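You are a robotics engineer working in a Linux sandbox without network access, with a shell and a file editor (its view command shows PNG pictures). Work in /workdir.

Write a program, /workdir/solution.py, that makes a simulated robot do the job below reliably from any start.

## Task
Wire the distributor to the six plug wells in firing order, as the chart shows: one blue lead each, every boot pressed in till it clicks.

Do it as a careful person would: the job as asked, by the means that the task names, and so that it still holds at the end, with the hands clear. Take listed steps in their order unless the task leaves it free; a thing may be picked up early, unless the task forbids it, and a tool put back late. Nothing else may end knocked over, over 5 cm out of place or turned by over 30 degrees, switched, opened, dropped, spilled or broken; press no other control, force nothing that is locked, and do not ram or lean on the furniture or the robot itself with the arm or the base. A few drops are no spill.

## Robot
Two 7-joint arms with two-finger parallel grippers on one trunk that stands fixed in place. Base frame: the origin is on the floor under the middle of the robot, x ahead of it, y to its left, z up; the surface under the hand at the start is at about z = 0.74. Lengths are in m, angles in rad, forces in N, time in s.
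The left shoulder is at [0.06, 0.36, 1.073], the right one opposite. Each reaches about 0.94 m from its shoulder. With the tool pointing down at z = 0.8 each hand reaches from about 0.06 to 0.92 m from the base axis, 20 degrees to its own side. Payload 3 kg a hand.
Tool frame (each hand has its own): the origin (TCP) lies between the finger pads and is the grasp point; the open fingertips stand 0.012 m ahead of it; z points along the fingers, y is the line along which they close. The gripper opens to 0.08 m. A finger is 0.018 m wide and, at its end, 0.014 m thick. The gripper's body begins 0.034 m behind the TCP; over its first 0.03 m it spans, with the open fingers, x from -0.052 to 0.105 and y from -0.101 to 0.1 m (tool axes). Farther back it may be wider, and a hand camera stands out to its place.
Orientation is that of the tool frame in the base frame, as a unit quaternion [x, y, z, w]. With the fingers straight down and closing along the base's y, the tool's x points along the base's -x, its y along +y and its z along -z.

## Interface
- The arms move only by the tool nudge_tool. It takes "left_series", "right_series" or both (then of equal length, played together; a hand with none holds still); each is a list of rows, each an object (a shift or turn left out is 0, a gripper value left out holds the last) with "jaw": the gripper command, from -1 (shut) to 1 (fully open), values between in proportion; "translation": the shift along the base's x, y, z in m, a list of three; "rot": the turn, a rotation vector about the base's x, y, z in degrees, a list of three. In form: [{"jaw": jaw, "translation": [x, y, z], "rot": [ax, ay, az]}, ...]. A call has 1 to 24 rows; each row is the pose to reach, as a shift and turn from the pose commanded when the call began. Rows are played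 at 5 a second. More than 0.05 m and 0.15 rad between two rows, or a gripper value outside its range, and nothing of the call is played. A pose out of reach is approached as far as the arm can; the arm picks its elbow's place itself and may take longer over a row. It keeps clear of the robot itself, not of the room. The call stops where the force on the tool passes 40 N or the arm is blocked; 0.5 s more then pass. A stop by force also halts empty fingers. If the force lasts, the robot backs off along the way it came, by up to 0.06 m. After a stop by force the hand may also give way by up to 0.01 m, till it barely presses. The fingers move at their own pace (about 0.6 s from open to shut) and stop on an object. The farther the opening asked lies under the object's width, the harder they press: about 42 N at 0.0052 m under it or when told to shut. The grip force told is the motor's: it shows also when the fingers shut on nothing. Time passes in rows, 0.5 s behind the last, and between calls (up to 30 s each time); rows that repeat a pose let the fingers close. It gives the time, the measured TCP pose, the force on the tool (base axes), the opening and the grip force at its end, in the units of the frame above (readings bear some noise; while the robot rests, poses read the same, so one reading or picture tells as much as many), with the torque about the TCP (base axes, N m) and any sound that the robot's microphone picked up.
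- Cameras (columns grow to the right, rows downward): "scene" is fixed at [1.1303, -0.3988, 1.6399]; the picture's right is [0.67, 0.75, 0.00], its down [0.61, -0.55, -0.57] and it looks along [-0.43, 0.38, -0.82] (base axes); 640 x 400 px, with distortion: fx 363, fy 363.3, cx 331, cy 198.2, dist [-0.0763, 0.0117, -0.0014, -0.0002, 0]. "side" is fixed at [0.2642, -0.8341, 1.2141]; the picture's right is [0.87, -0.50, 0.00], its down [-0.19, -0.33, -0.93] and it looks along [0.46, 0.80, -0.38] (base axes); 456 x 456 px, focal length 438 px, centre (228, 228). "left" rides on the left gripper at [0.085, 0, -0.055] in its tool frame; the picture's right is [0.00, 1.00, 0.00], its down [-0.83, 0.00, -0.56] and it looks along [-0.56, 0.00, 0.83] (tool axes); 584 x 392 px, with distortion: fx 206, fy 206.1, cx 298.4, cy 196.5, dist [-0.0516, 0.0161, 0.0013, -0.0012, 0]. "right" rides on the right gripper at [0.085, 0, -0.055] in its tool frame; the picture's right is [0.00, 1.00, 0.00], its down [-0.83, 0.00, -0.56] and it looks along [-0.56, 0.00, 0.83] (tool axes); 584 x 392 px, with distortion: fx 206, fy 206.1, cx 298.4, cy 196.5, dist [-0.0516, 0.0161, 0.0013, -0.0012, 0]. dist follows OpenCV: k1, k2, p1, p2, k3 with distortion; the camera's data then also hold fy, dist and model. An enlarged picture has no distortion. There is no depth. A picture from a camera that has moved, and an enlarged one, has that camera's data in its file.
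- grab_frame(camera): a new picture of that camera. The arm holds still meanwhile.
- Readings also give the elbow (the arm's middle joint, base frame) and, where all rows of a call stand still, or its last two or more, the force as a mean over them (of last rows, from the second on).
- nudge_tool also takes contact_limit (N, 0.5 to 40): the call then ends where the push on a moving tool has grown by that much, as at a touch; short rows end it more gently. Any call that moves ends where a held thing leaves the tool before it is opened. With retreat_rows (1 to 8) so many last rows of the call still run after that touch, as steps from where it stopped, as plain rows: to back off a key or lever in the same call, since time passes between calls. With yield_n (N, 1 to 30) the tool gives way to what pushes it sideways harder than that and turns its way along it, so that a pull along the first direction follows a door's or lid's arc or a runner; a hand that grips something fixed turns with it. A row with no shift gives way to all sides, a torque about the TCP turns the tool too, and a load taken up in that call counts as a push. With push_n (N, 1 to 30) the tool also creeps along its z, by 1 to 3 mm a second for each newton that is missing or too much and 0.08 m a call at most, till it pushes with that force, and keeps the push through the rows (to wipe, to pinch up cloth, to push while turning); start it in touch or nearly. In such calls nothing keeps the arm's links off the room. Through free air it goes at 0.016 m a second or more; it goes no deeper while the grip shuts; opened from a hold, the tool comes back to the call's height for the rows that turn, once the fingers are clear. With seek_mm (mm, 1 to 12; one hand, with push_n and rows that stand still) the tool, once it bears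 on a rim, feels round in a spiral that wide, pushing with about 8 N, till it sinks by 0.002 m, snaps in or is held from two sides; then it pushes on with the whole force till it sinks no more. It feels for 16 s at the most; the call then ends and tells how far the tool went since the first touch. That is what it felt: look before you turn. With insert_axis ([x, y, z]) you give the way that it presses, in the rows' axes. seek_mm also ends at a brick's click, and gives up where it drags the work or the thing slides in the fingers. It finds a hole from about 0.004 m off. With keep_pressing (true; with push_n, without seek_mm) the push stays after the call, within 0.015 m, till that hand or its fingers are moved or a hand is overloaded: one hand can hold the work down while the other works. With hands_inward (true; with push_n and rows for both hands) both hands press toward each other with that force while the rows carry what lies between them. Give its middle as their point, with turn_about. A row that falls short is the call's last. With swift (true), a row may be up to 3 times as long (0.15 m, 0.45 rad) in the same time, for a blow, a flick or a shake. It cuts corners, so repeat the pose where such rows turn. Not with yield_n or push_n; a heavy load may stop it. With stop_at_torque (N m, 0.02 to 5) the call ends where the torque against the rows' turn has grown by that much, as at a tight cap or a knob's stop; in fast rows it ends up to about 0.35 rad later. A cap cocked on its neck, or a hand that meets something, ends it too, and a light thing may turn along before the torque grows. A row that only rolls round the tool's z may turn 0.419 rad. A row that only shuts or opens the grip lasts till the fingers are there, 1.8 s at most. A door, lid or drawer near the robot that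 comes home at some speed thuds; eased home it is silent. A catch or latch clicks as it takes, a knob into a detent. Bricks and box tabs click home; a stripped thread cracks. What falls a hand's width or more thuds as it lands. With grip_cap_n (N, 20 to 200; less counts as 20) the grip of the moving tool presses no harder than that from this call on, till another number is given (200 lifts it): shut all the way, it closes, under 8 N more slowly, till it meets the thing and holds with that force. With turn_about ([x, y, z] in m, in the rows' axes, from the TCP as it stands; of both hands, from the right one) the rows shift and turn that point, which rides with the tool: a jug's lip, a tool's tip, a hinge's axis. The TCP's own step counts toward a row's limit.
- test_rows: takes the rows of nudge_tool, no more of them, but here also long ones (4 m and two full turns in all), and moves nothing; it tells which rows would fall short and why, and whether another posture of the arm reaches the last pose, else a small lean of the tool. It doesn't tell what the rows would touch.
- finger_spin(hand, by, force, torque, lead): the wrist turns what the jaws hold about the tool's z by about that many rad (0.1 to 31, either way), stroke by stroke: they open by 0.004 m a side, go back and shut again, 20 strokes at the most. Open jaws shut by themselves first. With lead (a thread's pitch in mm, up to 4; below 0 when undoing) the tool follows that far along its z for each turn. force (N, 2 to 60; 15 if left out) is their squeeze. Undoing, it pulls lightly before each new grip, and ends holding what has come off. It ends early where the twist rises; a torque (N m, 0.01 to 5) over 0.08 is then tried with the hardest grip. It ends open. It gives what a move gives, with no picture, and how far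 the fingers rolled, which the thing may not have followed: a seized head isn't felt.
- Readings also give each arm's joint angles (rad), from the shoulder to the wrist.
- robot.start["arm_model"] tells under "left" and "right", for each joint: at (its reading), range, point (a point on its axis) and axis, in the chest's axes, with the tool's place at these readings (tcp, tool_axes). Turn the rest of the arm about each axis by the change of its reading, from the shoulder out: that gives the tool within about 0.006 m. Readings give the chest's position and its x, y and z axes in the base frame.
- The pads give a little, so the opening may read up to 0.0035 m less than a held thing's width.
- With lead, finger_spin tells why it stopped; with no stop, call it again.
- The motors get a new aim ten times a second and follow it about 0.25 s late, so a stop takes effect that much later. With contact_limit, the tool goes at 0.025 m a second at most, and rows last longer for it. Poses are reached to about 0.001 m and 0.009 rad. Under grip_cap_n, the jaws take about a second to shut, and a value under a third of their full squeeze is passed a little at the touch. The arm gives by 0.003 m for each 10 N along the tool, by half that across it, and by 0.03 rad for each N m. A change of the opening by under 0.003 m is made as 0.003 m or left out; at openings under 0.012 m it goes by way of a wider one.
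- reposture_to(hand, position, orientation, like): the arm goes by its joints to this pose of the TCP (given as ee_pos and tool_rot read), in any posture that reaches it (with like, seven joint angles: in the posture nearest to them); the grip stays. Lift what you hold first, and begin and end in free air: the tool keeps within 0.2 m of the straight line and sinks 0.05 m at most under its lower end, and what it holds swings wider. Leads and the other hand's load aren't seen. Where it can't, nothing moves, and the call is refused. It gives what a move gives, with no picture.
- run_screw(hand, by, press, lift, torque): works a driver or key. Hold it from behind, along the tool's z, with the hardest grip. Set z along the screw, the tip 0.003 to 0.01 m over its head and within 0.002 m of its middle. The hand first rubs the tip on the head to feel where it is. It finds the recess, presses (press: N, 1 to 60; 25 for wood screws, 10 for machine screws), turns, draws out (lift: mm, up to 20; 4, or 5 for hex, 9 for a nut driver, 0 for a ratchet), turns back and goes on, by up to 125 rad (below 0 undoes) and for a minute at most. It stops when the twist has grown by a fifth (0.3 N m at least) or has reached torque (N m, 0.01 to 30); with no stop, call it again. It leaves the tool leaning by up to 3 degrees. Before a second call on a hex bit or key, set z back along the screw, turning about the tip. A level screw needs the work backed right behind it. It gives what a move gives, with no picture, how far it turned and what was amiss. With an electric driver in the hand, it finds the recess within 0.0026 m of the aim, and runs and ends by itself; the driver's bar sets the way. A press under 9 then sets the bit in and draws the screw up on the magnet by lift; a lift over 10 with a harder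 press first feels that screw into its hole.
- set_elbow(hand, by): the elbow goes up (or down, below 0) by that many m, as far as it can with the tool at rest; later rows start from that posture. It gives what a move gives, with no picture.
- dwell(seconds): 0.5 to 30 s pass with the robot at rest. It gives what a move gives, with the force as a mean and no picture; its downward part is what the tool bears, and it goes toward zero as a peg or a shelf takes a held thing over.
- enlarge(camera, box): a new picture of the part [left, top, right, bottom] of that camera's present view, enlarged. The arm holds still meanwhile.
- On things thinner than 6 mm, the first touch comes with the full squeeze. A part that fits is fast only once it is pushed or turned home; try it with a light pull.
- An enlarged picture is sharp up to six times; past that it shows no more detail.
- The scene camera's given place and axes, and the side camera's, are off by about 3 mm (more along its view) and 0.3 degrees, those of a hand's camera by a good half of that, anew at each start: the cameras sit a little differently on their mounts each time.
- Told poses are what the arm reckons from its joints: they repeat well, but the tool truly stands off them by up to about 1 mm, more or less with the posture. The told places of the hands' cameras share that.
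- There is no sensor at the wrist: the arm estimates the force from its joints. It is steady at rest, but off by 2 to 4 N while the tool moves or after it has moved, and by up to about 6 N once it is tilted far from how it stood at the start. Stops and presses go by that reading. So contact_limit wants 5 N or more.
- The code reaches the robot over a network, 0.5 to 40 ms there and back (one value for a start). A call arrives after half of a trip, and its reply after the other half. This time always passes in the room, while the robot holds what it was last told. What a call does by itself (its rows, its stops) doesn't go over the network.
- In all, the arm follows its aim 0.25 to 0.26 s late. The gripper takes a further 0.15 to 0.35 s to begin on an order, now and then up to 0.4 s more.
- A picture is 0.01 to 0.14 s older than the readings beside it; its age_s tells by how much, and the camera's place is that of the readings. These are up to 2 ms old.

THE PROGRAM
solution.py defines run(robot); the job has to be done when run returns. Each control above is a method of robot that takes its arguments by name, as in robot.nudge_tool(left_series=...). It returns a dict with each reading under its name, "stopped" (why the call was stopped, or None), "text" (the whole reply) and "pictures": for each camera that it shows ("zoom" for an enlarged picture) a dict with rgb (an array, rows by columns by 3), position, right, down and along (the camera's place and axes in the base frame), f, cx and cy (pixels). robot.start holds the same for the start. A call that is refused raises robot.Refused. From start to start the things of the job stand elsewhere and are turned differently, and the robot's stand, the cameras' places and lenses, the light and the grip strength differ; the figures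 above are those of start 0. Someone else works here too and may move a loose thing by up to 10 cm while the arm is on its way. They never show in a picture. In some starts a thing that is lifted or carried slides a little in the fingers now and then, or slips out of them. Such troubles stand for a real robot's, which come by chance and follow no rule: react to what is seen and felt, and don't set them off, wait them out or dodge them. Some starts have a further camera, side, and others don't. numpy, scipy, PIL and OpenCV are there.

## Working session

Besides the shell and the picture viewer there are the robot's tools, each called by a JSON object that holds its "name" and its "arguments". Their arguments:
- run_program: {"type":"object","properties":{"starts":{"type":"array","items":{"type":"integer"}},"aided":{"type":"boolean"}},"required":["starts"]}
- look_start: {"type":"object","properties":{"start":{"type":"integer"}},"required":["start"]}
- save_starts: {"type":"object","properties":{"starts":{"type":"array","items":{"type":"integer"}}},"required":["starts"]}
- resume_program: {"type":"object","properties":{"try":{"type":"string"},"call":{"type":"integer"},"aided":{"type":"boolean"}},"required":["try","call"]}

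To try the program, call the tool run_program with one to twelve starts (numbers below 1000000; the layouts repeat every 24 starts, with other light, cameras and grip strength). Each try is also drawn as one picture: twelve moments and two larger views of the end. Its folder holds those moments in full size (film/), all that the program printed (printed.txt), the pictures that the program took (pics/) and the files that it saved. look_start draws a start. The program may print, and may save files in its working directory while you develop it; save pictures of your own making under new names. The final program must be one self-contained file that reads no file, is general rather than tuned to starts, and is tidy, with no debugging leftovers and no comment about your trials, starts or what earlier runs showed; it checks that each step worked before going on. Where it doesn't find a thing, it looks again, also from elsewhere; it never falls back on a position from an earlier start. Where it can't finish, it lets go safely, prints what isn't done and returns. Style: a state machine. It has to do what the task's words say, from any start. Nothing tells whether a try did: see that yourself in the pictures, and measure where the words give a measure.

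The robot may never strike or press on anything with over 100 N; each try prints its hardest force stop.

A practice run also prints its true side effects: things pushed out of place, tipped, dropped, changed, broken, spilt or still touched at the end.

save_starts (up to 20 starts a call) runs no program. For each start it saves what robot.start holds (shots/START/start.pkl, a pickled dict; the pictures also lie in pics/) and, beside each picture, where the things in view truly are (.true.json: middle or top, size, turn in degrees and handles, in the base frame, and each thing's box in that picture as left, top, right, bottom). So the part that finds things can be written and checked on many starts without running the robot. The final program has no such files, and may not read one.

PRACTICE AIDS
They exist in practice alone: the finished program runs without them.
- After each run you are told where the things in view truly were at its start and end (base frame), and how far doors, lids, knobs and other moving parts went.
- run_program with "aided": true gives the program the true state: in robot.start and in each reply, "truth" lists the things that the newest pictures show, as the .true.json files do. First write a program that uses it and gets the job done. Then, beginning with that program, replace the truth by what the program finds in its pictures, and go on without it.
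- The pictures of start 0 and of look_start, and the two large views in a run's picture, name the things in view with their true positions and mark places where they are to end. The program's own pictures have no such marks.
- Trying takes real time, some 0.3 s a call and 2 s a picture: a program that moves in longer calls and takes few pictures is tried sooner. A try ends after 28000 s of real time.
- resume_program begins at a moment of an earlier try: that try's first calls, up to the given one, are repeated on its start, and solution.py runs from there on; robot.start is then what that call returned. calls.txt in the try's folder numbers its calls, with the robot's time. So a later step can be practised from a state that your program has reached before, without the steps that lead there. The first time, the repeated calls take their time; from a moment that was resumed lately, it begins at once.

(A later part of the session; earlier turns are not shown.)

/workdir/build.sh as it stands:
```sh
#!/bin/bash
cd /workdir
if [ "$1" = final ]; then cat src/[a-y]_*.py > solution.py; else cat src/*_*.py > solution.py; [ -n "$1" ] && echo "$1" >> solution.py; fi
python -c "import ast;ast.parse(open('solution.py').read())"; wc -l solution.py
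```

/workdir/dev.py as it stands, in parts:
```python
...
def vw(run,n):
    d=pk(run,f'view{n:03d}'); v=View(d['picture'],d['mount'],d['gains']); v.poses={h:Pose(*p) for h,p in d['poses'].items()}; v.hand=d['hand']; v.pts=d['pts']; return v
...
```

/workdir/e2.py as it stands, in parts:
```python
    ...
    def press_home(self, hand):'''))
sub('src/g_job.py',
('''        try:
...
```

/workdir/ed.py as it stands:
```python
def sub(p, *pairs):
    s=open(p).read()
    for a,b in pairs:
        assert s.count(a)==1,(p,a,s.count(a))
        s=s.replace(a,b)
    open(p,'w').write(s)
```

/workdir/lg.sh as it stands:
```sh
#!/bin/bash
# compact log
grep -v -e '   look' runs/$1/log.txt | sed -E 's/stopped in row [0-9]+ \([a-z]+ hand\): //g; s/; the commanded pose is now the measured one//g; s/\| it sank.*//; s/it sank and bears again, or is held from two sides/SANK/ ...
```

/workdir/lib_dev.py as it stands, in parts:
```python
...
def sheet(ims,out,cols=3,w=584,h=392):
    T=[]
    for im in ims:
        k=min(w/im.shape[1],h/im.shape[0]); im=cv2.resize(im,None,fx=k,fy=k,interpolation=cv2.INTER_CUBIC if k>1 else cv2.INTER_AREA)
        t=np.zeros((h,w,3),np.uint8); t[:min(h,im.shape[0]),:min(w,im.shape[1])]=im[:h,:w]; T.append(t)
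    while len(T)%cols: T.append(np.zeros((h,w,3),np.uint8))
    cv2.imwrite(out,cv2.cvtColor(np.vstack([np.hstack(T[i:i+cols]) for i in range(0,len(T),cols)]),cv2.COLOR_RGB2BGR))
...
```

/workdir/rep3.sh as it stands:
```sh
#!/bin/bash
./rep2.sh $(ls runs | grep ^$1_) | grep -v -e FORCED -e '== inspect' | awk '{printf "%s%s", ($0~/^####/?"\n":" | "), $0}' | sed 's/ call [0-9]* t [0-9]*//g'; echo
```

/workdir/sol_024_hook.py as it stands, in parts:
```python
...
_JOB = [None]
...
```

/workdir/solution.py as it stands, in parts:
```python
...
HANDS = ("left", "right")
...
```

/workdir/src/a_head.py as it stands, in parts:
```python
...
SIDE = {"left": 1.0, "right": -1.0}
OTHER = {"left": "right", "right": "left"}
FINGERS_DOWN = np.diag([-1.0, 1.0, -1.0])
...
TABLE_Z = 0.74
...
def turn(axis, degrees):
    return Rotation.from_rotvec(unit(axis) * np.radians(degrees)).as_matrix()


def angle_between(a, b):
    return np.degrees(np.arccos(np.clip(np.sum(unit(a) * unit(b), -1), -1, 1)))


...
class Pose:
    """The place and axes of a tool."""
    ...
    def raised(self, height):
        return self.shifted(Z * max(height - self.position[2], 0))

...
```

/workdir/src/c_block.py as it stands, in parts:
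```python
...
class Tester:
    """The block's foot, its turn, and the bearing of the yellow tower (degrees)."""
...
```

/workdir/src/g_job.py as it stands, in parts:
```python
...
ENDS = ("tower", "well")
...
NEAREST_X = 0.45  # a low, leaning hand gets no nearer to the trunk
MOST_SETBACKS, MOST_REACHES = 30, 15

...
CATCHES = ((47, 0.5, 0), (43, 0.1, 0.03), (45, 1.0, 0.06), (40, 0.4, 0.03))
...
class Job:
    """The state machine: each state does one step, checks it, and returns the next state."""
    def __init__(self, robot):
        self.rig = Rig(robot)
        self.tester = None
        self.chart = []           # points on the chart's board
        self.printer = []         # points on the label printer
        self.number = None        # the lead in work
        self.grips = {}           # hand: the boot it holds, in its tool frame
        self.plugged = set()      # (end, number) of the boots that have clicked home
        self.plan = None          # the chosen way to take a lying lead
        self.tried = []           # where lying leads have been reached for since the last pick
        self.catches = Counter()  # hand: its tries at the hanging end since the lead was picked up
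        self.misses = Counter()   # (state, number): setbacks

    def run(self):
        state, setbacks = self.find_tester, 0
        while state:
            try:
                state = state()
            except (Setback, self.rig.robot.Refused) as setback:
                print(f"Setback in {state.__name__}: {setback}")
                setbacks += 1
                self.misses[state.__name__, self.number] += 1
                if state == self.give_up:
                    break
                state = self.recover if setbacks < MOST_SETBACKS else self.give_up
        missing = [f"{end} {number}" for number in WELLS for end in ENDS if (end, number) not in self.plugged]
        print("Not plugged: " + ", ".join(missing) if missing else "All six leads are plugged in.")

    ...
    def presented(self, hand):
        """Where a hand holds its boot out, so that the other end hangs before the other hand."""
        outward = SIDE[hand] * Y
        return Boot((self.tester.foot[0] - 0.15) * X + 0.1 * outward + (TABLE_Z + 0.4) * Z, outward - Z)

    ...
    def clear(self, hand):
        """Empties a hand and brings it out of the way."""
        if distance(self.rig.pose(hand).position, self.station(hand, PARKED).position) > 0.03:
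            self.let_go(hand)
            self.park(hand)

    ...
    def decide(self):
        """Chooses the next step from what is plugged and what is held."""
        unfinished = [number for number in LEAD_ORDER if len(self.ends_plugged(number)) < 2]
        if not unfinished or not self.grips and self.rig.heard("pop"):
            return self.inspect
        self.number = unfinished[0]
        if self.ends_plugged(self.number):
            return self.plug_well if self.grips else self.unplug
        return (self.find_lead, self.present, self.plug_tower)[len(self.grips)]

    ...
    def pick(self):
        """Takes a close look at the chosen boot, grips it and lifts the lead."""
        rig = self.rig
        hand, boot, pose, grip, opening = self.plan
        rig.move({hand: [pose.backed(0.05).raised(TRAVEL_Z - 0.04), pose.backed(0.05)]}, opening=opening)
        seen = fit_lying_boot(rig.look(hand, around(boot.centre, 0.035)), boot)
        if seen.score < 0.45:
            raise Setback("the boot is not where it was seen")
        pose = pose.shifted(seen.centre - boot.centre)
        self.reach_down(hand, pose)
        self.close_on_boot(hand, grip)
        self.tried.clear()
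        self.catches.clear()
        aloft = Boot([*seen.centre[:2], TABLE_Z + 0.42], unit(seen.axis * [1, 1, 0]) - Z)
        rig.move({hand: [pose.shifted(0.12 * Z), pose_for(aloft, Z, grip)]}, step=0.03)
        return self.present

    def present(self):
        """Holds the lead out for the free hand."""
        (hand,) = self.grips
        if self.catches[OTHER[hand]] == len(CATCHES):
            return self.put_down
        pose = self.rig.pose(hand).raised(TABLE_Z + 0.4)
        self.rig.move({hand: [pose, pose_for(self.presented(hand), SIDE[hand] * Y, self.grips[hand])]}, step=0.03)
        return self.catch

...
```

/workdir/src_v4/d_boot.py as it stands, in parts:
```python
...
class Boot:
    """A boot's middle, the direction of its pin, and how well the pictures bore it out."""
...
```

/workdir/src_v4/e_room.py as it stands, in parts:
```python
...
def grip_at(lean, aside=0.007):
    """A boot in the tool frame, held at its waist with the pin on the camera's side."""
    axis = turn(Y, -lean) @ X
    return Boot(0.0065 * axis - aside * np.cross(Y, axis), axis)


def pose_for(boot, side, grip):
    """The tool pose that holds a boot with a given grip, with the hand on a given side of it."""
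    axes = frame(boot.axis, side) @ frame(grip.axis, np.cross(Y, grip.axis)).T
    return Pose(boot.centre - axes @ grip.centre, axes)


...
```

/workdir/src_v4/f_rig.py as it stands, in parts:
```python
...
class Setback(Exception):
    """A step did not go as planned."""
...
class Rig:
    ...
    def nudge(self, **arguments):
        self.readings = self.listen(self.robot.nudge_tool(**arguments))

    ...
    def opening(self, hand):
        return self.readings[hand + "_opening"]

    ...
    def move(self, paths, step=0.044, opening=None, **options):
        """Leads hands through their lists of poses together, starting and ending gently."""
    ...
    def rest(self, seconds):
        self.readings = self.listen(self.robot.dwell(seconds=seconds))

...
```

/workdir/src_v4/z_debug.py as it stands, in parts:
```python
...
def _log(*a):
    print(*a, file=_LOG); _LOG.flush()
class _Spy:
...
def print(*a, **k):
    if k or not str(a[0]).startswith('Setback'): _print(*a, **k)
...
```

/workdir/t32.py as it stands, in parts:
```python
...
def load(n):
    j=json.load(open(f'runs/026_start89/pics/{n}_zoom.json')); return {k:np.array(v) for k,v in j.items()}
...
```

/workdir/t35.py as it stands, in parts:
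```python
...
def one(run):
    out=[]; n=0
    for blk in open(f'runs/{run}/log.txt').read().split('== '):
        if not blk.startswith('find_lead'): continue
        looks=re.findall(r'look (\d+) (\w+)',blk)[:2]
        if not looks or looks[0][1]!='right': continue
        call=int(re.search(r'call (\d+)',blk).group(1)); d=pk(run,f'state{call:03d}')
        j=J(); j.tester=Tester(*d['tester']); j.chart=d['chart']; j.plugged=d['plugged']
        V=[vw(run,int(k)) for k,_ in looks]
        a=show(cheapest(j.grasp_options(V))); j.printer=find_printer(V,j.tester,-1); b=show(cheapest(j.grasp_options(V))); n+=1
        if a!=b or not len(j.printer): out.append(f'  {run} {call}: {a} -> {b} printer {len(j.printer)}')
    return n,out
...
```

```bash
cd /workdir && cp solution.py sol_final2.py && cat >> solution.py <<'E'


def run(robot):
    np.set_printoptions(precision=3, suppress=True, linewidth=200)
    s = robot.start
    print(s["text"][:1500])
    for hand in HANDS:
        print(hand, s[hand + "_joint angles"], s[hand + "_ee_pos"], Rotation.from_quat(s[hand + "_tool_rot"]).as_matrix().T)
    if "arm_model" in s: print([j["range"] for j in s["arm_model"]["right"]["joints"]] if "joints" in s["arm_model"]["right"] else s["arm_model"]["right"])
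    for c in ("scene", "side"):
        cv2.imwrite(f"x_{c}.png", robot.grab_frame(camera=c)["pictures"][c]["rgb"][..., ::-1])
E
python3 -c "
from PIL import Image
W=Image.new('RGB',(584*3,392*2))
for i,n in enumerate((271,273,277,287,289,294)):
    im=Image.open(f'runs/027_start89/pics/{n}_zoom.png').convert('RGB'); im.thumbnail((584,392)); W.paste(im,(584*(i%3),392*(i//3)))
W.resize((1314,588)).save('v/t89.png')"
```

```text
(no output)
```

{"name": "resume_program", "arguments": {"try": "027_start89", "call": 260}}

```text
start 89: the program ran to its end; ended at 419 s after 2 calls; force stops 0; side effects: ig lead b is still touched; picture: runs/028_start89/film.png
truly, at the start (base frame, m): ignition lead middle [0.568, -0.33, 0.75]; lead boot middle [0.484, -0.454, 0.749], turned 147.0 degrees; lead boot middle [0.678, -0.23, 0.749], turned 131.0 degrees; ignition lead middle [0.62, -0.318, 0.745]; lead boot middle [0.469, -0.315, 0.749], turned -90.0 degrees; lead boot middle [0.77, -0.307, 0.749], turned -88.0 degrees; ignition lead middle [0.54, -0.383, 0.745]; lead boot middle [0.393, -0.419, 0.749], turned -74.0 degrees; lead boot middle [0.682, -0.335, 0.749], turned -74.0 degrees; ignition lead middle [0.51, 0.208, 0.745]; lead boot middle [0.359, 0.194, 0.749], turned -89.0 degrees; lead boot middle [0.66, 0.215, 0.749], turned -84.0 degrees; ignition lead middle [0.485, 0.256, 0.745]; lead boot middle [0.335, 0.244, 0.749], turned -88.0 degrees; lead boot middle [0.636, 0.257, 0.749], turned -88.0 degrees; ignition lead middle [0.485, 0.365, 0.745]
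truly, at the end (base frame, m): ignition lead middle [0.479, -0.233, 1.143]; lead boot middle [0.392, -0.242, 1.029], turned 53.0 degrees; lead boot middle [0.594, -0.205, 1.158], turned 152.0 degrees; ignition lead middle [0.562, -0.068, 0.923]; lead boot middle [0.53, -0.138, 0.842], turned 1.0 degrees; lead boot middle [0.569, 0.002, 0.854], turned 55.0 degrees; ignition lead middle [0.567, -0.099, 0.929]; lead boot middle [0.59, -0.138, 0.842], turned 1.0 degrees; lead boot middle [0.53, -0.066, 0.854], turned 55.0 degrees; ignition lead middle [0.552, 0.026, 0.919]; lead boot middle [0.59, 0.098, 0.842], turned -175.0 degrees; lead boot middle [0.491, -0.042, 0.854], turned 120.0 degrees; ignition lead middle [0.561, 0.028, 0.919]; lead boot middle [0.53, 0.099, 0.842], turned 179.0 degrees; lead boot middle [0.569, -0.043, 0.854], turned 114.0 degrees; ignition lead middle [0.506, 0.066, 0.929]
time_s: 419.2
left_ee_pos: [0.4115, 0.3106, 1.0574]
left_tool_rot: [0.001, 0.999, 0.003, -0.041]
left_contact_force: [0.3, -0.3, -0.8]
left_ft_torque: [0.11, 0.01, 0.09]
left_opening: 0.0252
left_finger_force: 0.1
left_joint angles: [-0.255, -0.576, 0.363, 2.615, 0.211, 1.164, -0.047]
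left_elbow: [-0.0369, 0.3049, 1.3801]
right_ee_pos: [0.5952, -0.2042, 1.1668]
right_tool_rot: [0.965, 0.26, -0.024, 0.005]
right_contact_force: [0.2, 2.0, 1.2]
right_ft_torque: [-0.14, -0.06, -0.18]
right_opening: 0.0179
right_finger_force: 35.4
right_joint angles: [1.1, 1.679, -2.386, 1.667, 1.566, 2.416, 2.072]
right_elbow: [0.2561, -0.1001, 1.0989]
right hand out of reach, approached as far as the arm can: row 6 (row 6: joint 7 at its end (1 is at the shoulder); short by 0.011 m and 0.105 rad)
right joints allow a turn about the tool's z of: [0.0, -5.76]
chest position: [0.0003, -0.0001, 1.0732]
chest axes: [[1.0, 0.0002, -0.0002], [-0.0002, 1.0, 0.0001], [0.0002, -0.0001, 1.0]]
left [-0.255, -0.576, 0.363, 2.615, 0.211, 1.164, -0.047] [0.4115, 0.3106, 1.0574] [[-0.997  0.002  0.082]
 [ 0.002  1.     0.006]
 [-0.082  0.006 -0.997]]
right [1.1, 1.679, -2.386, 1.667, 1.566, 2.416, 2.072] [0.5952, -0.2042, 1.1668] [[ 0.864  0.502 -0.049]
 [ 0.502 -0.865 -0.003]
 [-0.044 -0.022 -0.999]]
{'at': [0.02112, -0.42778, 0.08552, 2.44608, 0.03979, 1.12207, 0.08203], 'range': [[-2.86234, 2.86234], [-1.72788, 1.72788], [-2.86234, 2.86234], [0.10472, 3.03687], [-2.86234, 2.86234], [-0.57596, 3.12414], [-3.64774, 2.07694]], 'point': [[0.06, -0.36, 0.0], [0.06, -0.36, 0.0], [-0.0711, -0.3628, 0.2875], [0.0036, -0.3541, 0.3216], [0.3838, -0.3197, 0.2294], [0.3838, -0.3197, 0.2294], [0.4715, -0.3125, 0.1224]], 'axis': [[0.0, 0.0, 1.0], [-0.0211, 0.9998, 0.0], [-0.4148, -0.0088, 0.9099], [-0.0987, 0.9945, -0.0354], [0.8981, 0.0737, -0.4336], [-0.0816, 0.9967, 0.0004], [0.0003, 0.0004, -1.0]], 'slides': [False, False, False, False, False, False, False], 'tcp': [0.4715, -0.3124, 0.0224], 'tool_axes': [[-1.0, 0.0004, -0.0003], [0.0004, 1.0, 0.0004], [0.0003, 0.0004, -1.0]]}
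```

View /workdir/v/t89.png

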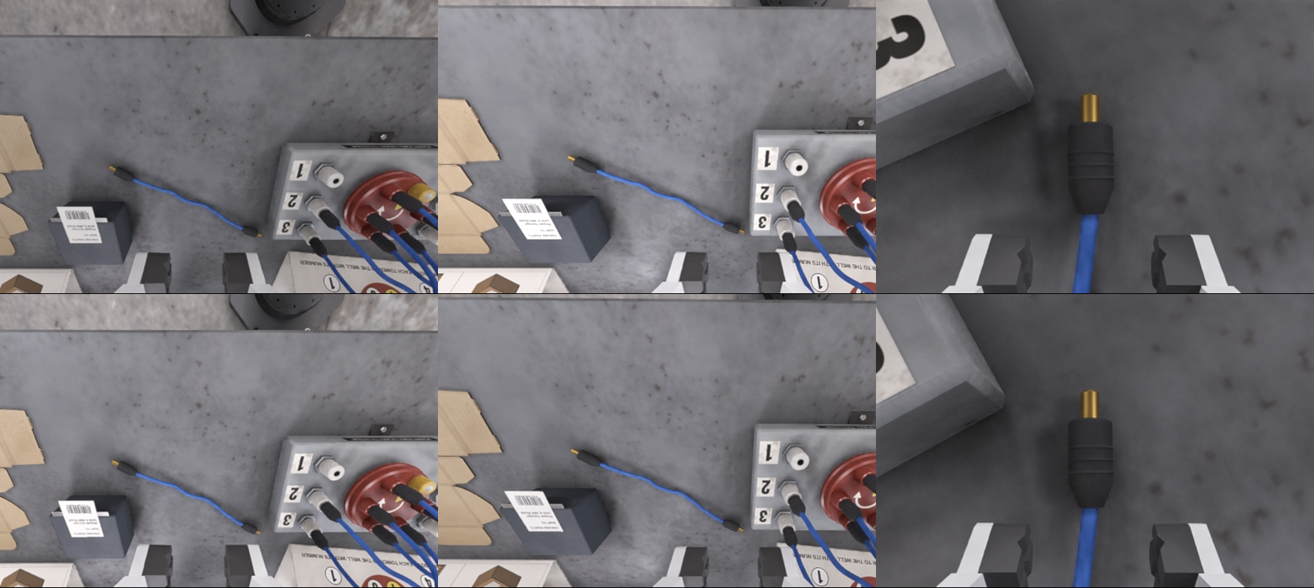

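```bash
cd /workdir && python3 - <<'E'
from ed import sub
sub('src/g_job.py',
("""        self.misses = Counter()   # (state, number): setbacks
""","""        self.stalls = 0           # how often an arm has fallen short since then
        self.misses = Counter()   # (state, number): setbacks
"""),
("""                setbacks += 1
""","""                setbacks += 1
                self.stalls += isinstance(setback, OutOfReach)
"""),
("""        self.catches.clear()
""","""        self.catches.clear()
        self.stalls = 0
"""),
("""        if self.catches[OTHER[hand]] == len(CATCHES):
            return self.put_down
        pose = self.rig.pose(hand).raised(TABLE_Z + 0.4)
        self.rig.move({hand: [pose, pose_for(self.presented(hand), SIDE[hand] * Y, self.grips[hand])]}, step=0.03)
""","""        if self.catches[OTHER[hand]] == len(CATCHES) or self.stalls >= MOST_STALLS:
            return self.put_down
        pose = self.rig.pose(hand).raised(TABLE_Z + 0.4)
        goal = pose_for(self.presented(hand), SIDE[hand] * Y, self.grips[hand])
        # The wrist has room for a wide turn only by way of its middle.
        wide = angle_between(pose.axes[:, 1], goal.axes[:, 1]) > 120
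        via = [Pose((pose.position + goal.position) / 2, FINGERS_DOWN)] if wide else []
        self.rig.move({hand: [pose, *via, goal]}, step=0.03)
"""),
("""        for hand in HANDS:
            if hand not in self.grips:
                self.clear(hand)
""","""        if self.grips and self.stalls > MOST_STALLS:  # an empty hand is freer to move
            self.grips.popitem()
            self.stalls = 0
        for hand in HANDS:
            if hand not in self.grips:
                self.clear(hand)
"""),
("MOST_SETBACKS, MOST_REACHES = 30, 15","MOST_SETBACKS, MOST_REACHES, MOST_STALLS = 30, 15, 2"))
E
cat > hook3.txt <<'E'
# start from the two moments of the failed try with the state rebuilt
def run(robot):
    spy = _SPY[0] = _Spy(robot); now = robot.start
    spy.start = _pk.load(open('/workdir/shots/89/start.pkl', 'rb'))
    job = _JOB[0] = Job(spy); job.rig.rest(0.5)
    job.tester = Tester([0.530, -0.020, 0.74], 0, 150)
    job.plugged = {(e, n) for e in ENDS for n in (2, 3, 4, 5, 6)}; job.number = 1
    if job.rig.opening('right') < 0.02: job.grips = {'right': grip_at(42, 0.008)}
    job.find_tester = job.decide
    job.run(); print('plugged', len(job.plugged), _SEQ)
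E
./build.sh "$(cat hook3.txt)"
```

```text
1394 solution.py
```

{"name": "save_starts", "arguments": {"starts": [89]}}

```text
shots/89: start.pkl, pics/000_scene.true.json, pics/000_right.true.json, pics/000_left.true.json, pics/000_side.true.json
```

{"name": "resume_program", "arguments": {"try": "027_start89", "call": 260}}

```text
start 89: the program ran to its end; ended at 509 s after 45 calls; force stops 0; side effects: none; picture: runs/030_start89/film.png
truly, at the start (base frame, m): ignition lead middle [0.568, -0.33, 0.75]; lead boot middle [0.484, -0.454, 0.749], turned 147.0 degrees; lead boot middle [0.678, -0.23, 0.749], turned 131.0 degrees; ignition lead middle [0.62, -0.318, 0.745]; lead boot middle [0.469, -0.315, 0.749], turned -90.0 degrees; lead boot middle [0.77, -0.307, 0.749], turned -88.0 degrees; ignition lead middle [0.54, -0.383, 0.745]; lead boot middle [0.393, -0.419, 0.749], turned -74.0 degrees; lead boot middle [0.682, -0.335, 0.749], turned -74.0 degrees; ignition lead middle [0.51, 0.208, 0.745]; lead boot middle [0.359, 0.194, 0.749], turned -89.0 degrees; lead boot middle [0.66, 0.215, 0.749], turned -84.0 degrees; ignition lead middle [0.485, 0.256, 0.745]; lead boot middle [0.335, 0.244, 0.749], turned -88.0 degrees; lead boot middle [0.636, 0.257, 0.749], turned -88.0 degrees; ignition lead middle [0.485, 0.365, 0.745]
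truly, at the end (base frame, m): ignition lead middle [0.488, -0.068, 0.922]; lead boot middle [0.49, 0.003, 0.854], turned 27.0 degrees; lead boot middle [0.47, -0.138, 0.842], turned 36.0 degrees; ignition lead middle [0.562, -0.068, 0.923]; lead boot middle [0.53, -0.138, 0.842], turned 1.0 degrees; lead boot middle [0.569, 0.002, 0.854], turned 55.0 degrees; ignition lead middle [0.567, -0.099, 0.929]; lead boot middle [0.59, -0.138, 0.842], turned 1.0 degrees; lead boot middle [0.53, -0.066, 0.854], turned 55.0 degrees; ignition lead middle [0.552, 0.026, 0.919]; lead boot middle [0.59, 0.098, 0.842], turned -175.0 degrees; lead boot middle [0.491, -0.042, 0.854], turned 120.0 degrees; ignition lead middle [0.561, 0.028, 0.919]; lead boot middle [0.53, 0.099, 0.842], turned 179.0 degrees; lead boot middle [0.569, -0.043, 0.854], turned 114.0 degrees; ignition lead middle [0.506, 0.066, 0.929]
All six leads are plugged in.
plugged 12 ['present', 'catch', 'plug_tower', 'plug_well', 'inspect']
```

{"name": "resume_program", "arguments": {"try": "027_start89", "call": 259}}

```text
start 89: the program ran to its end; ended at 500 s after 44 calls; force stops 0; side effects: none; picture: runs/031_start89/film.png
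truly, at the start (base frame, m): ignition lead middle [0.568, -0.33, 0.75]; lead boot middle [0.484, -0.454, 0.749], turned 147.0 degrees; lead boot middle [0.678, -0.23, 0.749], turned 131.0 degrees; ignition lead middle [0.62, -0.318, 0.745]; lead boot middle [0.469, -0.315, 0.749], turned -90.0 degrees; lead boot middle [0.77, -0.307, 0.749], turned -88.0 degrees; ignition lead middle [0.54, -0.383, 0.745]; lead boot middle [0.393, -0.419, 0.749], turned -74.0 degrees; lead boot middle [0.682, -0.335, 0.749], turned -74.0 degrees; ignition lead middle [0.51, 0.208, 0.745]; lead boot middle [0.359, 0.194, 0.749], turned -89.0 degrees; lead boot middle [0.66, 0.215, 0.749], turned -84.0 degrees; ignition lead middle [0.485, 0.256, 0.745]; lead boot middle [0.335, 0.244, 0.749], turned -88.0 degrees; lead boot middle [0.636, 0.257, 0.749], turned -88.0 degrees; ignition lead middle [0.485, 0.365, 0.745]
truly, at the end (base frame, m): ignition lead middle [0.486, -0.069, 0.922]; lead boot middle [0.49, 0.002, 0.854], turned 26.0 degrees; lead boot middle [0.47, -0.139, 0.842], turned 37.0 degrees; ignition lead middle [0.562, -0.068, 0.923]; lead boot middle [0.53, -0.138, 0.842], turned 1.0 degrees; lead boot middle [0.569, 0.002, 0.854], turned 55.0 degrees; ignition lead middle [0.567, -0.099, 0.929]; lead boot middle [0.59, -0.138, 0.842], turned 1.0 degrees; lead boot middle [0.53, -0.066, 0.854], turned 55.0 degrees; ignition lead middle [0.552, 0.026, 0.919]; lead boot middle [0.59, 0.098, 0.842], turned -175.0 degrees; lead boot middle [0.491, -0.042, 0.854], turned 120.0 degrees; ignition lead middle [0.561, 0.028, 0.919]; lead boot middle [0.53, 0.099, 0.842], turned 179.0 degrees; lead boot middle [0.569, -0.043, 0.854], turned 114.0 degrees; ignition lead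 middle [0.506, 0.066, 0.929]
All six leads are plugged in.
plugged 12 ['present', 'catch', 'plug_tower', 'plug_well', 'inspect']
```

```bash
cd /workdir && awk '/^def run\(robot\):/{c++} c>=2' sol_024_hook.py | sed -n '12,80p'; cat rep2.sh; nproc
```

```text
    except _Stop: pass
    finally: print('plugged', len(job.plugged), 'states', len(_SEQ), 'real', round(_tm.time() - t0))
_DONE = set()
def _kind(job):
    seed = int(abs(_SPY[0].start['left_ee_pos'][0]) * 1e4 + _SPY[0].start['pictures']['scene']['rgb'][::40, ::40].sum())
    return 'ABCDEA'[(LEAD_ORDER.index(job.number) + seed) % 6]
def _drop(job, *hands):
    _log('   FORCED', _kind(job), hands); _DONE.add(job.number)
    job.rig.nudge(**{h + '_series': [{'jaw': 0}, {}, {}] for h in hands})
    job.rig.nudge(**{h + '_series': [{'jaw': -1}, {}, {}, {}] for h in hands})
    raise Setback('forced')
def HOOK(job, name):
    if job.number is None or job.number in _DONE: return
    k = _kind(job)
    if (k, name) in (('A', 'catch'), ('B', 'present'), ('C', 'plug_well')): _drop(job, *job.grips)
    if (k, name) == ('D', 'plug_tower'): _drop(job, job.hand_for('well'))
_pi = Job.press_in
def _press_in(job, end, *a, **k):
    if end == 'tower' and job.number not in _DONE and _kind(job) == 'E': _drop(job, job.hand_for('well'))
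    return _pi(job, end, *a, **k)
Job.press_in = _press_in
#!/bin/bash
for r in "$@"; do echo "#### $r"; ./lg.sh $r 400 | awk '/^== /{st=$2" "$4} /SETBACK/&&!/forced/{print st": "$0} /FORCED/{print st": "$0} /^== (tow|put|give|inspect)/{print} /heard: .*pop/&&st!~/unplug/{print st": POP "$2}' | sed -E 's/\{.*//; s/the force on the tool changed by.*/TOUCH/; s/the force on the tool passed its limit/FORCE/; s/\(the readings.*//; s/ +/ /g' | cut -c1-110; done
2
```

```bash
cd /workdir && cat > hook4.txt <<'E'
_DONE = set()
def HOOK(job, name):
    if name != 'present' or job.number in _DONE: return
    _DONE.add(job.number); (hand,) = job.grips; rig = job.rig
    rng = np.random.default_rng(int(_SPY[0].start['pictures']['scene']['rgb'][::40, ::40].sum()) + job.number)
    theta = rng.choice([-1, 1]) * rng.uniform(45, 115); h = turn(Z, theta) @ -X
    M = job.tester.foot + [rng.uniform(-0.1, 0.02), 0.28 if hand == 'left' else -0.32, 0]
    place = M + 0.15 * h
    _log('   FORCED heading %.0f' % theta, hand)
    g = job.grips[hand]; high = pose_for(Boot(place - 0.05 * h + 0.36 * Z, h - 0.7 * Z), Z, g); low = pose_for(Boot(place + 0.19 * Z, h - 0.3 * Z), Z, g)
    mid = Pose(high.position, FINGERS_DOWN)
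    rig.move({hand: [rig.pose(hand).raised(TABLE_Z + 0.4), mid, high, low]}, step=0.03)
    rig.nudge(**{hand + '_series': [{'jaw': 0}, {}, {}]}); rig.nudge(**{hand + '_series': [{'jaw': -1}, {}, {}, {}]})
    raise Setback('forced')
E
./build.sh "$(cat hook4.txt)"
```

```text
1398 solution.py
```

{"name": "run_program", "arguments": {"starts": [52,53,55,58,61,65,66,70]}}

```text
start 52: the program ran to its end; ended at 721 s after 414 calls; force stops 0; side effects: none; picture: runs/032_start52/film.png
truly, at the start (base frame, m): ignition lead middle [0.592, -0.164, 0.745]; lead boot middle [0.443, -0.142, 0.749], turned -96.0 degrees; lead boot middle [0.742, -0.173, 0.749], turned -96.0 degrees; ignition lead middle [0.595, -0.251, 0.745]; lead boot middle [0.445, -0.263, 0.749], turned -83.0 degrees; lead boot middle [0.743, -0.226, 0.749], turned -83.0 degrees; ignition lead middle [0.666, -0.36, 0.745]; lead boot middle [0.517, -0.337, 0.749], turned -96.0 degrees; lead boot middle [0.816, -0.37, 0.749], turned -96.0 degrees; ignition lead middle [0.732, 0.211, 0.745]; lead boot middle [0.583, 0.234, 0.749], turned -101.0 degrees; lead boot middle [0.879, 0.178, 0.749], turned -100.0 degrees; ignition lead middle [0.577, 0.276, 0.745]; lead boot middle [0.428, 0.294, 0.749], turned -96.0 degrees; lead boot middle [0.721, 0.236, 0.749], turned -106.0 degrees; ignition lead middle [0.713, 0.313, 0.745]
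truly, at the end (base frame, m): ignition lead middle [0.584, -0.02, 0.924]; lead boot middle [0.57, -0.088, 0.842], turned 61.0 degrees; lead boot middle [0.59, 0.053, 0.854], turned 5.0 degrees; ignition lead middle [0.667, -0.049, 0.928]; lead boot middle [0.63, -0.016, 0.854], turned -25.0 degrees; lead boot middle [0.69, -0.088, 0.842], turned 87.0 degrees; ignition lead middle [0.663, -0.018, 0.922]; lead boot middle [0.63, -0.088, 0.842], turned -2.0 degrees; lead boot middle [0.67, 0.053, 0.854], turned 53.0 degrees; ignition lead middle [0.646, 0.078, 0.918]; lead boot middle [0.59, 0.008, 0.854], turned 163.0 degrees; lead boot middle [0.69, 0.148, 0.842], turned 136.0 degrees; ignition lead middle [0.606, 0.117, 0.929]; lead boot middle [0.57, 0.149, 0.842], turned -179.0 degrees; lead boot middle [0.63, 0.076, 0.854], turned 123.0 degrees; ignition lead middle [0.665, 0.076, 0.92]
All six leads are plugged in.
plugged 12 states 64 real 1570

start 53: the program ran to its end; ended at 783 s after 455 calls; force stops 0; side effects: none; picture: runs/032_start53/film.png
truly, at the start (base frame, m): ignition lead middle [0.574, -0.271, 0.745]; lead boot middle [0.425, -0.249, 0.749], turned -96.0 degrees; lead boot middle [0.725, -0.281, 0.749], turned -96.0 degrees; ignition lead middle [0.575, -0.362, 0.745]; lead boot middle [0.425, -0.354, 0.749], turned -91.0 degrees; lead boot middle [0.726, -0.357, 0.749], turned -91.0 degrees; ignition lead middle [0.599, -0.437, 0.745]; lead boot middle [0.451, -0.41, 0.749], turned -98.0 degrees; lead boot middle [0.749, -0.451, 0.749], turned -98.0 degrees; ignition lead middle [0.603, 0.146, 0.745]; lead boot middle [0.453, 0.137, 0.749], turned -89.0 degrees; lead boot middle [0.754, 0.142, 0.749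], turned -89.0 degrees; ignition lead middle [0.655, 0.208, 0.745]; lead boot middle [0.505, 0.191, 0.749], turned -86.0 degrees; lead boot middle [0.805, 0.212, 0.749], turned -86.0 degrees; ignition lead middle [0.612, 0.268, 0.745]
truly, at the end (base frame, m): ignition lead middle [0.573, -0.123, 0.923]; lead boot middle [0.57, -0.188, 0.842], turned 179.0 degrees; lead boot middle [0.59, -0.047, 0.854], turned -85.0 degrees; ignition lead middle [0.66, -0.155, 0.93]; lead boot middle [0.63, -0.116, 0.854], turned -90.0 degrees; lead boot middle [0.69, -0.188, 0.842], turned -180.0 degrees; ignition lead middle [0.66, -0.118, 0.922]; lead boot middle [0.63, -0.188, 0.842], turned -2.0 degrees; lead boot middle [0.67, -0.047, 0.854], turned 56.0 degrees; ignition lead middle [0.661, -0.023, 0.922]; lead boot middle [0.63, 0.048, 0.842], turned 179.0 degrees; lead boot middle [0.669, -0.092, 0.854], turned 119.0 degrees; ignition lead middle [0.637, -0.016, 0.919]; lead boot middle [0.59, -0.093, 0.854], turned -30.0 degrees; lead boot middle [0.69, 0.048, 0.842], turned -37.0 degrees; ignition lead middle [0.594, 0.016, 0.928]
All six leads are plugged in.
plugged 12 states 73 real 1713

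start 55: the program ran to its end; ended at 860 s after 503 calls; force stops 0; side effects: none; picture: runs/032_start55/film.png
truly, at the start (base frame, m): ignition lead middle [0.577, -0.325, 0.745]; lead boot middle [0.426, -0.325, 0.749], turned -88.0 degrees; lead boot middle [0.727, -0.312, 0.749], turned -88.0 degrees; ignition lead middle [0.578, -0.402, 0.745]; lead boot middle [0.427, -0.4, 0.749], turned -88.0 degrees; lead boot middle [0.728, -0.391, 0.749], turned -88.0 degrees; ignition lead middle [0.58, -0.503, 0.745]; lead boot middle [0.439, -0.449, 0.749], turned -108.0 degrees; lead boot middle [0.725, -0.544, 0.749], turned -108.0 degrees; ignition lead middle [0.703, 0.101, 0.745]; lead boot middle [0.553, 0.081, 0.749], turned -85.0 degrees; lead boot middle [0.853, 0.107, 0.749], turned -85.0 degrees; ignition lead middle [0.587, 0.138, 0.745]; lead boot middle [0.436, 0.141, 0.749], turned -94.0 degrees; lead boot middle [0.737, 0.122, 0.749], turned -94.0 degrees; ignition lead middle [0.644, 0.239, 0.745]
truly, at the end (base frame, m): ignition lead middle [0.661, -0.168, 0.922]; lead boot middle [0.63, -0.238, 0.842], turned 0.0 degrees; lead boot middle [0.67, -0.097, 0.854], turned 54.0 degrees; ignition lead middle [0.573, -0.173, 0.922]; lead boot middle [0.57, -0.238, 0.842], turned 180.0 degrees; lead boot middle [0.59, -0.097, 0.854], turned -86.0 degrees; ignition lead middle [0.666, -0.201, 0.927]; lead boot middle [0.63, -0.166, 0.854], turned 34.0 degrees; lead boot middle [0.69, -0.238, 0.842], turned 19.0 degrees; ignition lead middle [0.637, -0.066, 0.919]; lead boot middle [0.59, -0.142, 0.854], turned 45.0 degrees; lead boot middle [0.69, -0.002, 0.842], turned -123.0 degrees; ignition lead middle [0.593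, -0.037, 0.928]; lead boot middle [0.57, -0.001, 0.842], turned -60.0 degrees; lead boot middle [0.63, -0.074, 0.854], turned -11.0 degrees; ignition lead middle [0.661, -0.074, 0.921]
All six leads are plugged in.
plugged 12 states 83 real 1825

start 58: the program ran to its end; ended at 717 s after 444 calls; force stops 0; side effects: ig lead a on the floor; ig lead b on the floor; picture: runs/032_start58/film.png
truly, at the start (base frame, m): ignition lead middle [0.551, -0.229, 0.745]; lead boot middle [0.401, -0.21, 0.749], turned -94.0 degrees; lead boot middle [0.702, -0.237, 0.749], turned -96.0 degrees; ignition lead middle [0.6, -0.298, 0.745]; lead boot middle [0.45, -0.294, 0.749], turned -89.0 degrees; lead boot middle [0.751, -0.288, 0.749], turned -89.0 degrees; ignition lead middle [0.683, -0.374, 0.745]; lead boot middle [0.532, -0.373, 0.749], turned -88.0 degrees; lead boot middle [0.833, -0.363, 0.749], turned -88.0 degrees; ignition lead middle [0.722, 0.213, 0.745]; lead boot middle [0.578, 0.17, 0.749], turned -76.0 degrees; lead boot middle [0.87, 0.245, 0.749], turned -76.0 degrees; ignition lead middle [0.652, 0.265, 0.745]; lead boot middle [0.501, 0.262, 0.749], turned -91.0 degrees; lead boot middle [0.802, 0.257, 0.749], turned -91.0 degrees; ignition lead middle [0.631, 0.368, 0.745]
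truly, at the end (base frame, m): ignition lead middle [0.662, -0.069, 0.922]; lead boot middle [0.63, -0.138, 0.842], turned 0.0 degrees; lead boot middle [0.67, 0.002, 0.854], turned 50.0 degrees; ignition lead middle [0.65, 0.026, 0.919]; lead boot middle [0.591, -0.042, 0.854], turned -87.0 degrees; lead boot middle [0.69, 0.098, 0.842], turned -32.0 degrees; ignition lead middle [0.668, -0.098, 0.929]; lead boot middle [0.69, -0.138, 0.842], turned 0.0 degrees; lead boot middle [0.63, -0.066, 0.854], turned 52.0 degrees; ignition lead middle [0.593, 0.064, 0.929]; lead boot middle [0.63, 0.026, 0.854], turned 12.0 degrees; lead boot middle [0.57, 0.098, 0.842], turned -93.0 degrees; ignition lead middle [0.662, 0.027, 0.919]; lead boot middle [0.63, 0.099, 0.842], turned -180.0 degrees; lead boot middle [0.669, -0.043, 0.854], turned 128.0 degrees; ignition lead middle [0.327, 0.177, 0.005]
Not plugged: tower 1, well 1
plugged 10 states 64 real 1583

start 61: the program ran to its end; ended at 677 s after 429 calls; force stops 0; side effects: ig lead a on the floor; ig lead b on the floor; picture: runs/032_start61/film.png
truly, at the start (base frame, m): ignition lead middle [0.675, -0.195, 0.745]; lead boot middle [0.524, -0.208, 0.749], turned -83.0 degrees; lead boot middle [0.823, -0.17, 0.749], turned -83.0 degrees; ignition lead middle [0.694, -0.248, 0.745]; lead boot middle [0.543, -0.255, 0.749], turned -85.0 degrees; lead boot middle [0.843, -0.227, 0.749], turned -85.0 degrees; ignition lead middle [0.731, -0.312, 0.745]; lead boot middle [0.581, -0.304, 0.749], turned -90.0 degrees; lead boot middle [0.882, -0.306, 0.749], turned -90.0 degrees; ignition lead middle [0.67, 0.246, 0.745]; lead boot middle [0.52, 0.256, 0.749], turned -96.0 degrees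; lead boot middle [0.819, 0.223, 0.749], turned -96.0 degrees; ignition lead middle [0.636, 0.326, 0.745]; lead boot middle [0.485, 0.329, 0.749], turned -93.0 degrees; lead boot middle [0.786, 0.31, 0.749], turned -93.0 degrees; ignition lead middle [0.703, 0.35, 0.745]
truly, at the end (base frame, m): ignition lead middle [0.691, 0.083, 0.92]; lead boot middle [0.74, 0.148, 0.842], turned 137.0 degrees; lead boot middle [0.64, 0.008, 0.854], turned 121.0 degrees; ignition lead middle [0.717, -0.049, 0.929]; lead boot middle [0.74, -0.088, 0.842], turned -1.0 degrees; lead boot middle [0.68, -0.016, 0.854], turned 55.0 degrees; ignition lead middle [0.711, -0.018, 0.922]; lead boot middle [0.68, -0.088, 0.842], turned 0.0 degrees; lead boot middle [0.72, 0.053, 0.854], turned 53.0 degrees; ignition lead middle [0.657, 0.116, 0.928]; lead boot middle [0.68, 0.076, 0.854], turned 159.0 degrees; lead boot middle [0.62, 0.148, 0.842], turned 144.0 degrees; ignition lead middle [0.548, 0.689, 0.005]; lead boot middle [0.667, 0.596, 0.01], turned 49.0 degrees; lead boot middle [0.439, 0.792, 0.01], turned 48.0 degrees; ignition lead middle [0.712, 0.078, 0.922]
Not plugged: tower 1, well 1
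plugged 10 states 63 real 1349

start 65: the program ran to its end; ended at 712 s after 426 calls; force stops 0; side effects: none; picture: runs/032_start65/film.png
truly, at the start (base frame, m): ignition lead middle [0.568, -0.33, 0.75]; lead boot middle [0.484, -0.454, 0.749], turned 147.0 degrees; lead boot middle [0.678, -0.23, 0.749], turned 131.0 degrees; ignition lead middle [0.62, -0.318, 0.745]; lead boot middle [0.469, -0.315, 0.749], turned -90.0 degrees; lead boot middle [0.77, -0.307, 0.749], turned -88.0 degrees; ignition lead middle [0.54, -0.383, 0.745]; lead boot middle [0.393, -0.419, 0.749], turned -74.0 degrees; lead boot middle [0.682, -0.335, 0.749], turned -74.0 degrees; ignition lead middle [0.51, 0.208, 0.745]; lead boot middle [0.359, 0.194, 0.749], turned -89.0 degrees; lead boot middle [0.66, 0.215, 0.749], turned -84.0 degrees; ignition lead middle [0.485, 0.256, 0.745]; lead boot middle [0.335, 0.244, 0.749], turned -88.0 degrees; lead boot middle [0.636, 0.257, 0.749], turned -88.0 degrees; ignition lead middle [0.485, 0.365, 0.745]
truly, at the end (base frame, m): ignition lead middle [0.488, -0.068, 0.922]; lead boot middle [0.49, 0.002, 0.854], turned 21.0 degrees; lead boot middle [0.47, -0.138, 0.842], turned 43.0 degrees; ignition lead middle [0.558, -0.106, 0.93]; lead boot middle [0.529, -0.066, 0.854], turned -114.0 degrees; lead boot middle [0.59, -0.138, 0.842], turned 179.0 degrees; ignition lead middle [0.561, -0.069, 0.923]; lead boot middle [0.53, -0.138, 0.842], turned 1.0 degrees; lead boot middle [0.57, 0.002, 0.854], turned 49.0 degrees; ignition lead middle [0.505, 0.066, 0.929]; lead boot middle [0.47, 0.099, 0.842], turned -180.0 degrees; lead boot middle [0.529, 0.026, 0.854], turned 121.0 degrees; ignition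 lead middle [0.537, 0.034, 0.919]; lead boot middle [0.49, -0.042, 0.854], turned 37.0 degrees; lead boot middle [0.59, 0.098, 0.842], turned -116.0 degrees; ignition lead middle [0.561, 0.027, 0.922]
All six leads are plugged in.
plugged 12 states 67 real 1546

start 66: the program ran to its end; ended at 754 s after 471 calls; force stops 0; side effects: ig lead a on the floor; ig lead b on the floor; picture: runs/032_start66/film.png
truly, at the start (base frame, m): ignition lead middle [0.626, -0.354, 0.745]; lead boot middle [0.476, -0.339, 0.749], turned -93.0 degrees; lead boot middle [0.777, -0.357, 0.749], turned -94.0 degrees; ignition lead middle [0.673, -0.451, 0.745]; lead boot middle [0.531, -0.4, 0.749], turned -107.0 degrees; lead boot middle [0.818, -0.489, 0.749], turned -107.0 degrees; ignition lead middle [0.575, -0.489, 0.748]; lead boot middle [0.424, -0.484, 0.75], turned 86.0 degrees; lead boot middle [0.725, -0.504, 0.75], turned 87.0 degrees; ignition lead middle [0.579, 0.089, 0.745]; lead boot middle [0.429, 0.073, 0.749], turned -86.0 degrees; lead boot middle [0.729, 0.093, 0.749], turned -86.0 degrees; ignition lead middle [0.596, 0.145, 0.745]; lead boot middle [0.446, 0.132, 0.749], turned -88.0 degrees; lead boot middle [0.747, 0.145, 0.749], turned -88.0 degrees; ignition lead middle [0.613, 0.224, 0.745]
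truly, at the end (base frame, m): ignition lead middle [0.646, -0.072, 0.919]; lead boot middle [0.59, -0.143, 0.854], turned -52.0 degrees; lead boot middle [0.69, -0.002, 0.842], turned -72.0 degrees; ignition lead middle [0.662, -0.17, 0.922]; lead boot middle [0.63, -0.239, 0.842], turned -1.0 degrees; lead boot middle [0.67, -0.098, 0.854], turned 49.0 degrees; ignition lead middle [0.665, -0.203, 0.929]; lead boot middle [0.69, -0.238, 0.842], turned 59.0 degrees; lead boot middle [0.63, -0.166, 0.854], turned 0.0 degrees; ignition lead middle [0.607, 0.472, 0.009]; lead boot middle [0.457, 0.457, 0.01], turned 105.0 degrees; lead boot middle [0.758, 0.481, 0.01], turned 87.0 degrees; ignition lead middle [0.596, -0.035, 0.929]; lead boot middle [0.63, -0.074, 0.854], turned -30.0 degrees; lead boot middle [0.57, -0.002, 0.842], turned -1.0 degrees; ignition lead middle [0.664, -0.074, 0.919]
Not plugged: tower 1, well 1
plugged 10 states 73 real 1721

start 70: the program ran to its end; ended at 742 s after 436 calls; force stops 0; side effects: none; picture: runs/032_start70/film.png
truly, at the start (base frame, m): ignition lead middle [0.528, -0.127, 0.745]; lead boot middle [0.382, -0.089, 0.749], turned -102.0 degrees; lead boot middle [0.676, -0.152, 0.749], turned -102.0 degrees; ignition lead middle [0.678, -0.199, 0.745]; lead boot middle [0.527, -0.195, 0.749], turned -89.0 degrees; lead boot middle [0.828, -0.19, 0.749], turned -89.0 degrees; ignition lead middle [0.622, -0.267, 0.745]; lead boot middle [0.472, -0.284, 0.749], turned -81.0 degrees; lead boot middle [0.77, -0.237, 0.749], turned -81.0 degrees; ignition lead middle [0.533, 0.277, 0.745]; lead boot middle [0.382, 0.267, 0.749], turned -89.0 degrees; lead boot middle [0.683, 0.275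, 0.749], turned -89.0 degrees; ignition lead middle [0.54, 0.348, 0.745]; lead boot middle [0.39, 0.348, 0.749], turned -92.0 degrees; lead boot middle [0.691, 0.336, 0.749], turned -92.0 degrees; ignition lead middle [0.539, 0.438, 0.745]
truly, at the end (base frame, m): ignition lead middle [0.527, 0.032, 0.924]; lead boot middle [0.54, 0.103, 0.854], turned -108.0 degrees; lead boot middle [0.52, -0.038, 0.842], turned -179.0 degrees; ignition lead middle [0.617, 0.001, 0.929]; lead boot middle [0.64, -0.039, 0.842], turned -5.0 degrees; lead boot middle [0.58, 0.034, 0.854], turned 61.0 degrees; ignition lead middle [0.611, 0.032, 0.922]; lead boot middle [0.62, 0.103, 0.854], turned -39.0 degrees; lead boot middle [0.58, -0.038, 0.842], turned 88.0 degrees; ignition lead middle [0.593, 0.134, 0.92]; lead boot middle [0.64, 0.198, 0.842], turned 22.0 degrees; lead boot middle [0.541, 0.058, 0.854], turned -111.0 degrees; ignition lead middle [0.57, 0.163, 0.919]; lead boot middle [0.58, 0.125, 0.854], turned -170.0 degrees; lead boot middle [0.52, 0.199, 0.842], turned 107.0 degrees; ignition lead middle [0.612, 0.129, 0.921]
All six leads are plugged in.
plugged 12 states 69 real 1681
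```

```bash
cd /workdir && ./rep2.sh $(ls runs | grep ^032_) | grep -v -e '== inspect' | awk '{printf "%s%s", ($0~/^####/?"\n":" | "), $0}' | sed 's/ call [0-9]* t [0-9]*//g; s/present [0-9]: FORCED heading/F/g'; echo; cat > t36.py <<'E'
from dev import *
import re
ims=[]
for run in sys.argv[1:]:
    L=open(f'runs/{run}/log.txt').read().split('== ')
    row=[]
    for blk in L:
        if blk.startswith('find_lead'):
            looks=re.findall(r'look (\d+) (\w+)',blk)
            if looks[0][1]=='left':
                im=vw(run,int(looks[0][0])).picture['rgb'].copy(); cv2.putText(im,run[4:]+' '+looks[0][0],(5,30),0,1,(255,255,0),2); row.append(im)
    ims+=(row+[np.zeros((10,10,3),np.uint8)]*8)[:8]
sheet(ims,'v/fl.png',cols=4,w=380,h=255)
E
python3 t36.py 032_start58 032_start61 032_start66
```

```text
#### 032_start52 | F 103 right | F 75 left | F -61 right | F 79 left | == tow lead 6 | F 98 left | F 96 right
#### 032_start53 | F 78 right | F 93 left | F 108 right | plug_tower 3: SETBACK 187 the left hand's grip will not do  | F 74 left | plug_tower 4: SETBACK 270 the right hand's grip will not do  | F 101 left | F -104 right | catch 1: SETBACK 408 the fingers did not close on a boot 
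#### 032_start55 | F 64 right | F 60 left | F -84 right | F 104 left | pick 4: SETBACK 231 the held thing left the tool  | catch 4: SETBACK 256 the fingers did not close on a boot  | catch 4: SETBACK 270 the fingers did not close on a boot  | plug_tower 4: SETBACK 290 the right hand's grip will not do  | == tow lead 6 | F -101 left | catch 6: SETBACK 380 the fingers did not close on a boot  | F -90 right | catch 1: SETBACK 456 the fingers did not close on a boot 
#### 032_start58 | F 61 right | F 65 left | F -67 right | == tow lead 4 | F -99 left | plug_tower 4: SETBACK 261 the right hand's grip will not do  | == tow lead 6 | F -50 right | == tow lead 6 | == give_up lead 1
#### 032_start61 | F 51 right | F -76 left | F -81 right | pick 3: SETBACK 166 TOUCH | F -48 left | == tow lead 6 | F -91 right | plug_tower 6: SETBACK 352 the left hand's grip will not do  | == give_up lead 1
#### 032_start65 | F -56 right | F -61 left | F -72 right | F 106 left | F -82 left | catch 6: SETBACK 305 the fingers did not close on a boot  | == tow lead 1 | F -108 right
#### 032_start66 | F -115 right | F 100 left | F 83 right | F -98 left | catch 4: SETBACK 244 the fingers did not close on a boot  | plug_tower 4: SETBACK 264 the right hand's grip will not do  | plug_tower 4: SETBACK 284 the right hand's grip will not do  | plug_tower 4: SETBACK 306 the right hand's grip will not do  | == put_down lead 4 | F 113 right | == give_up lead 1
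#### 032_start70 | F -113 right | F 96 left | F 79 right | F 69 left | F 92 left | plug_tower 6: SETBACK 311 the right hand's grip will not do  | F 79 right | pick 1: SETBACK 378 the held thing left the tool 
```

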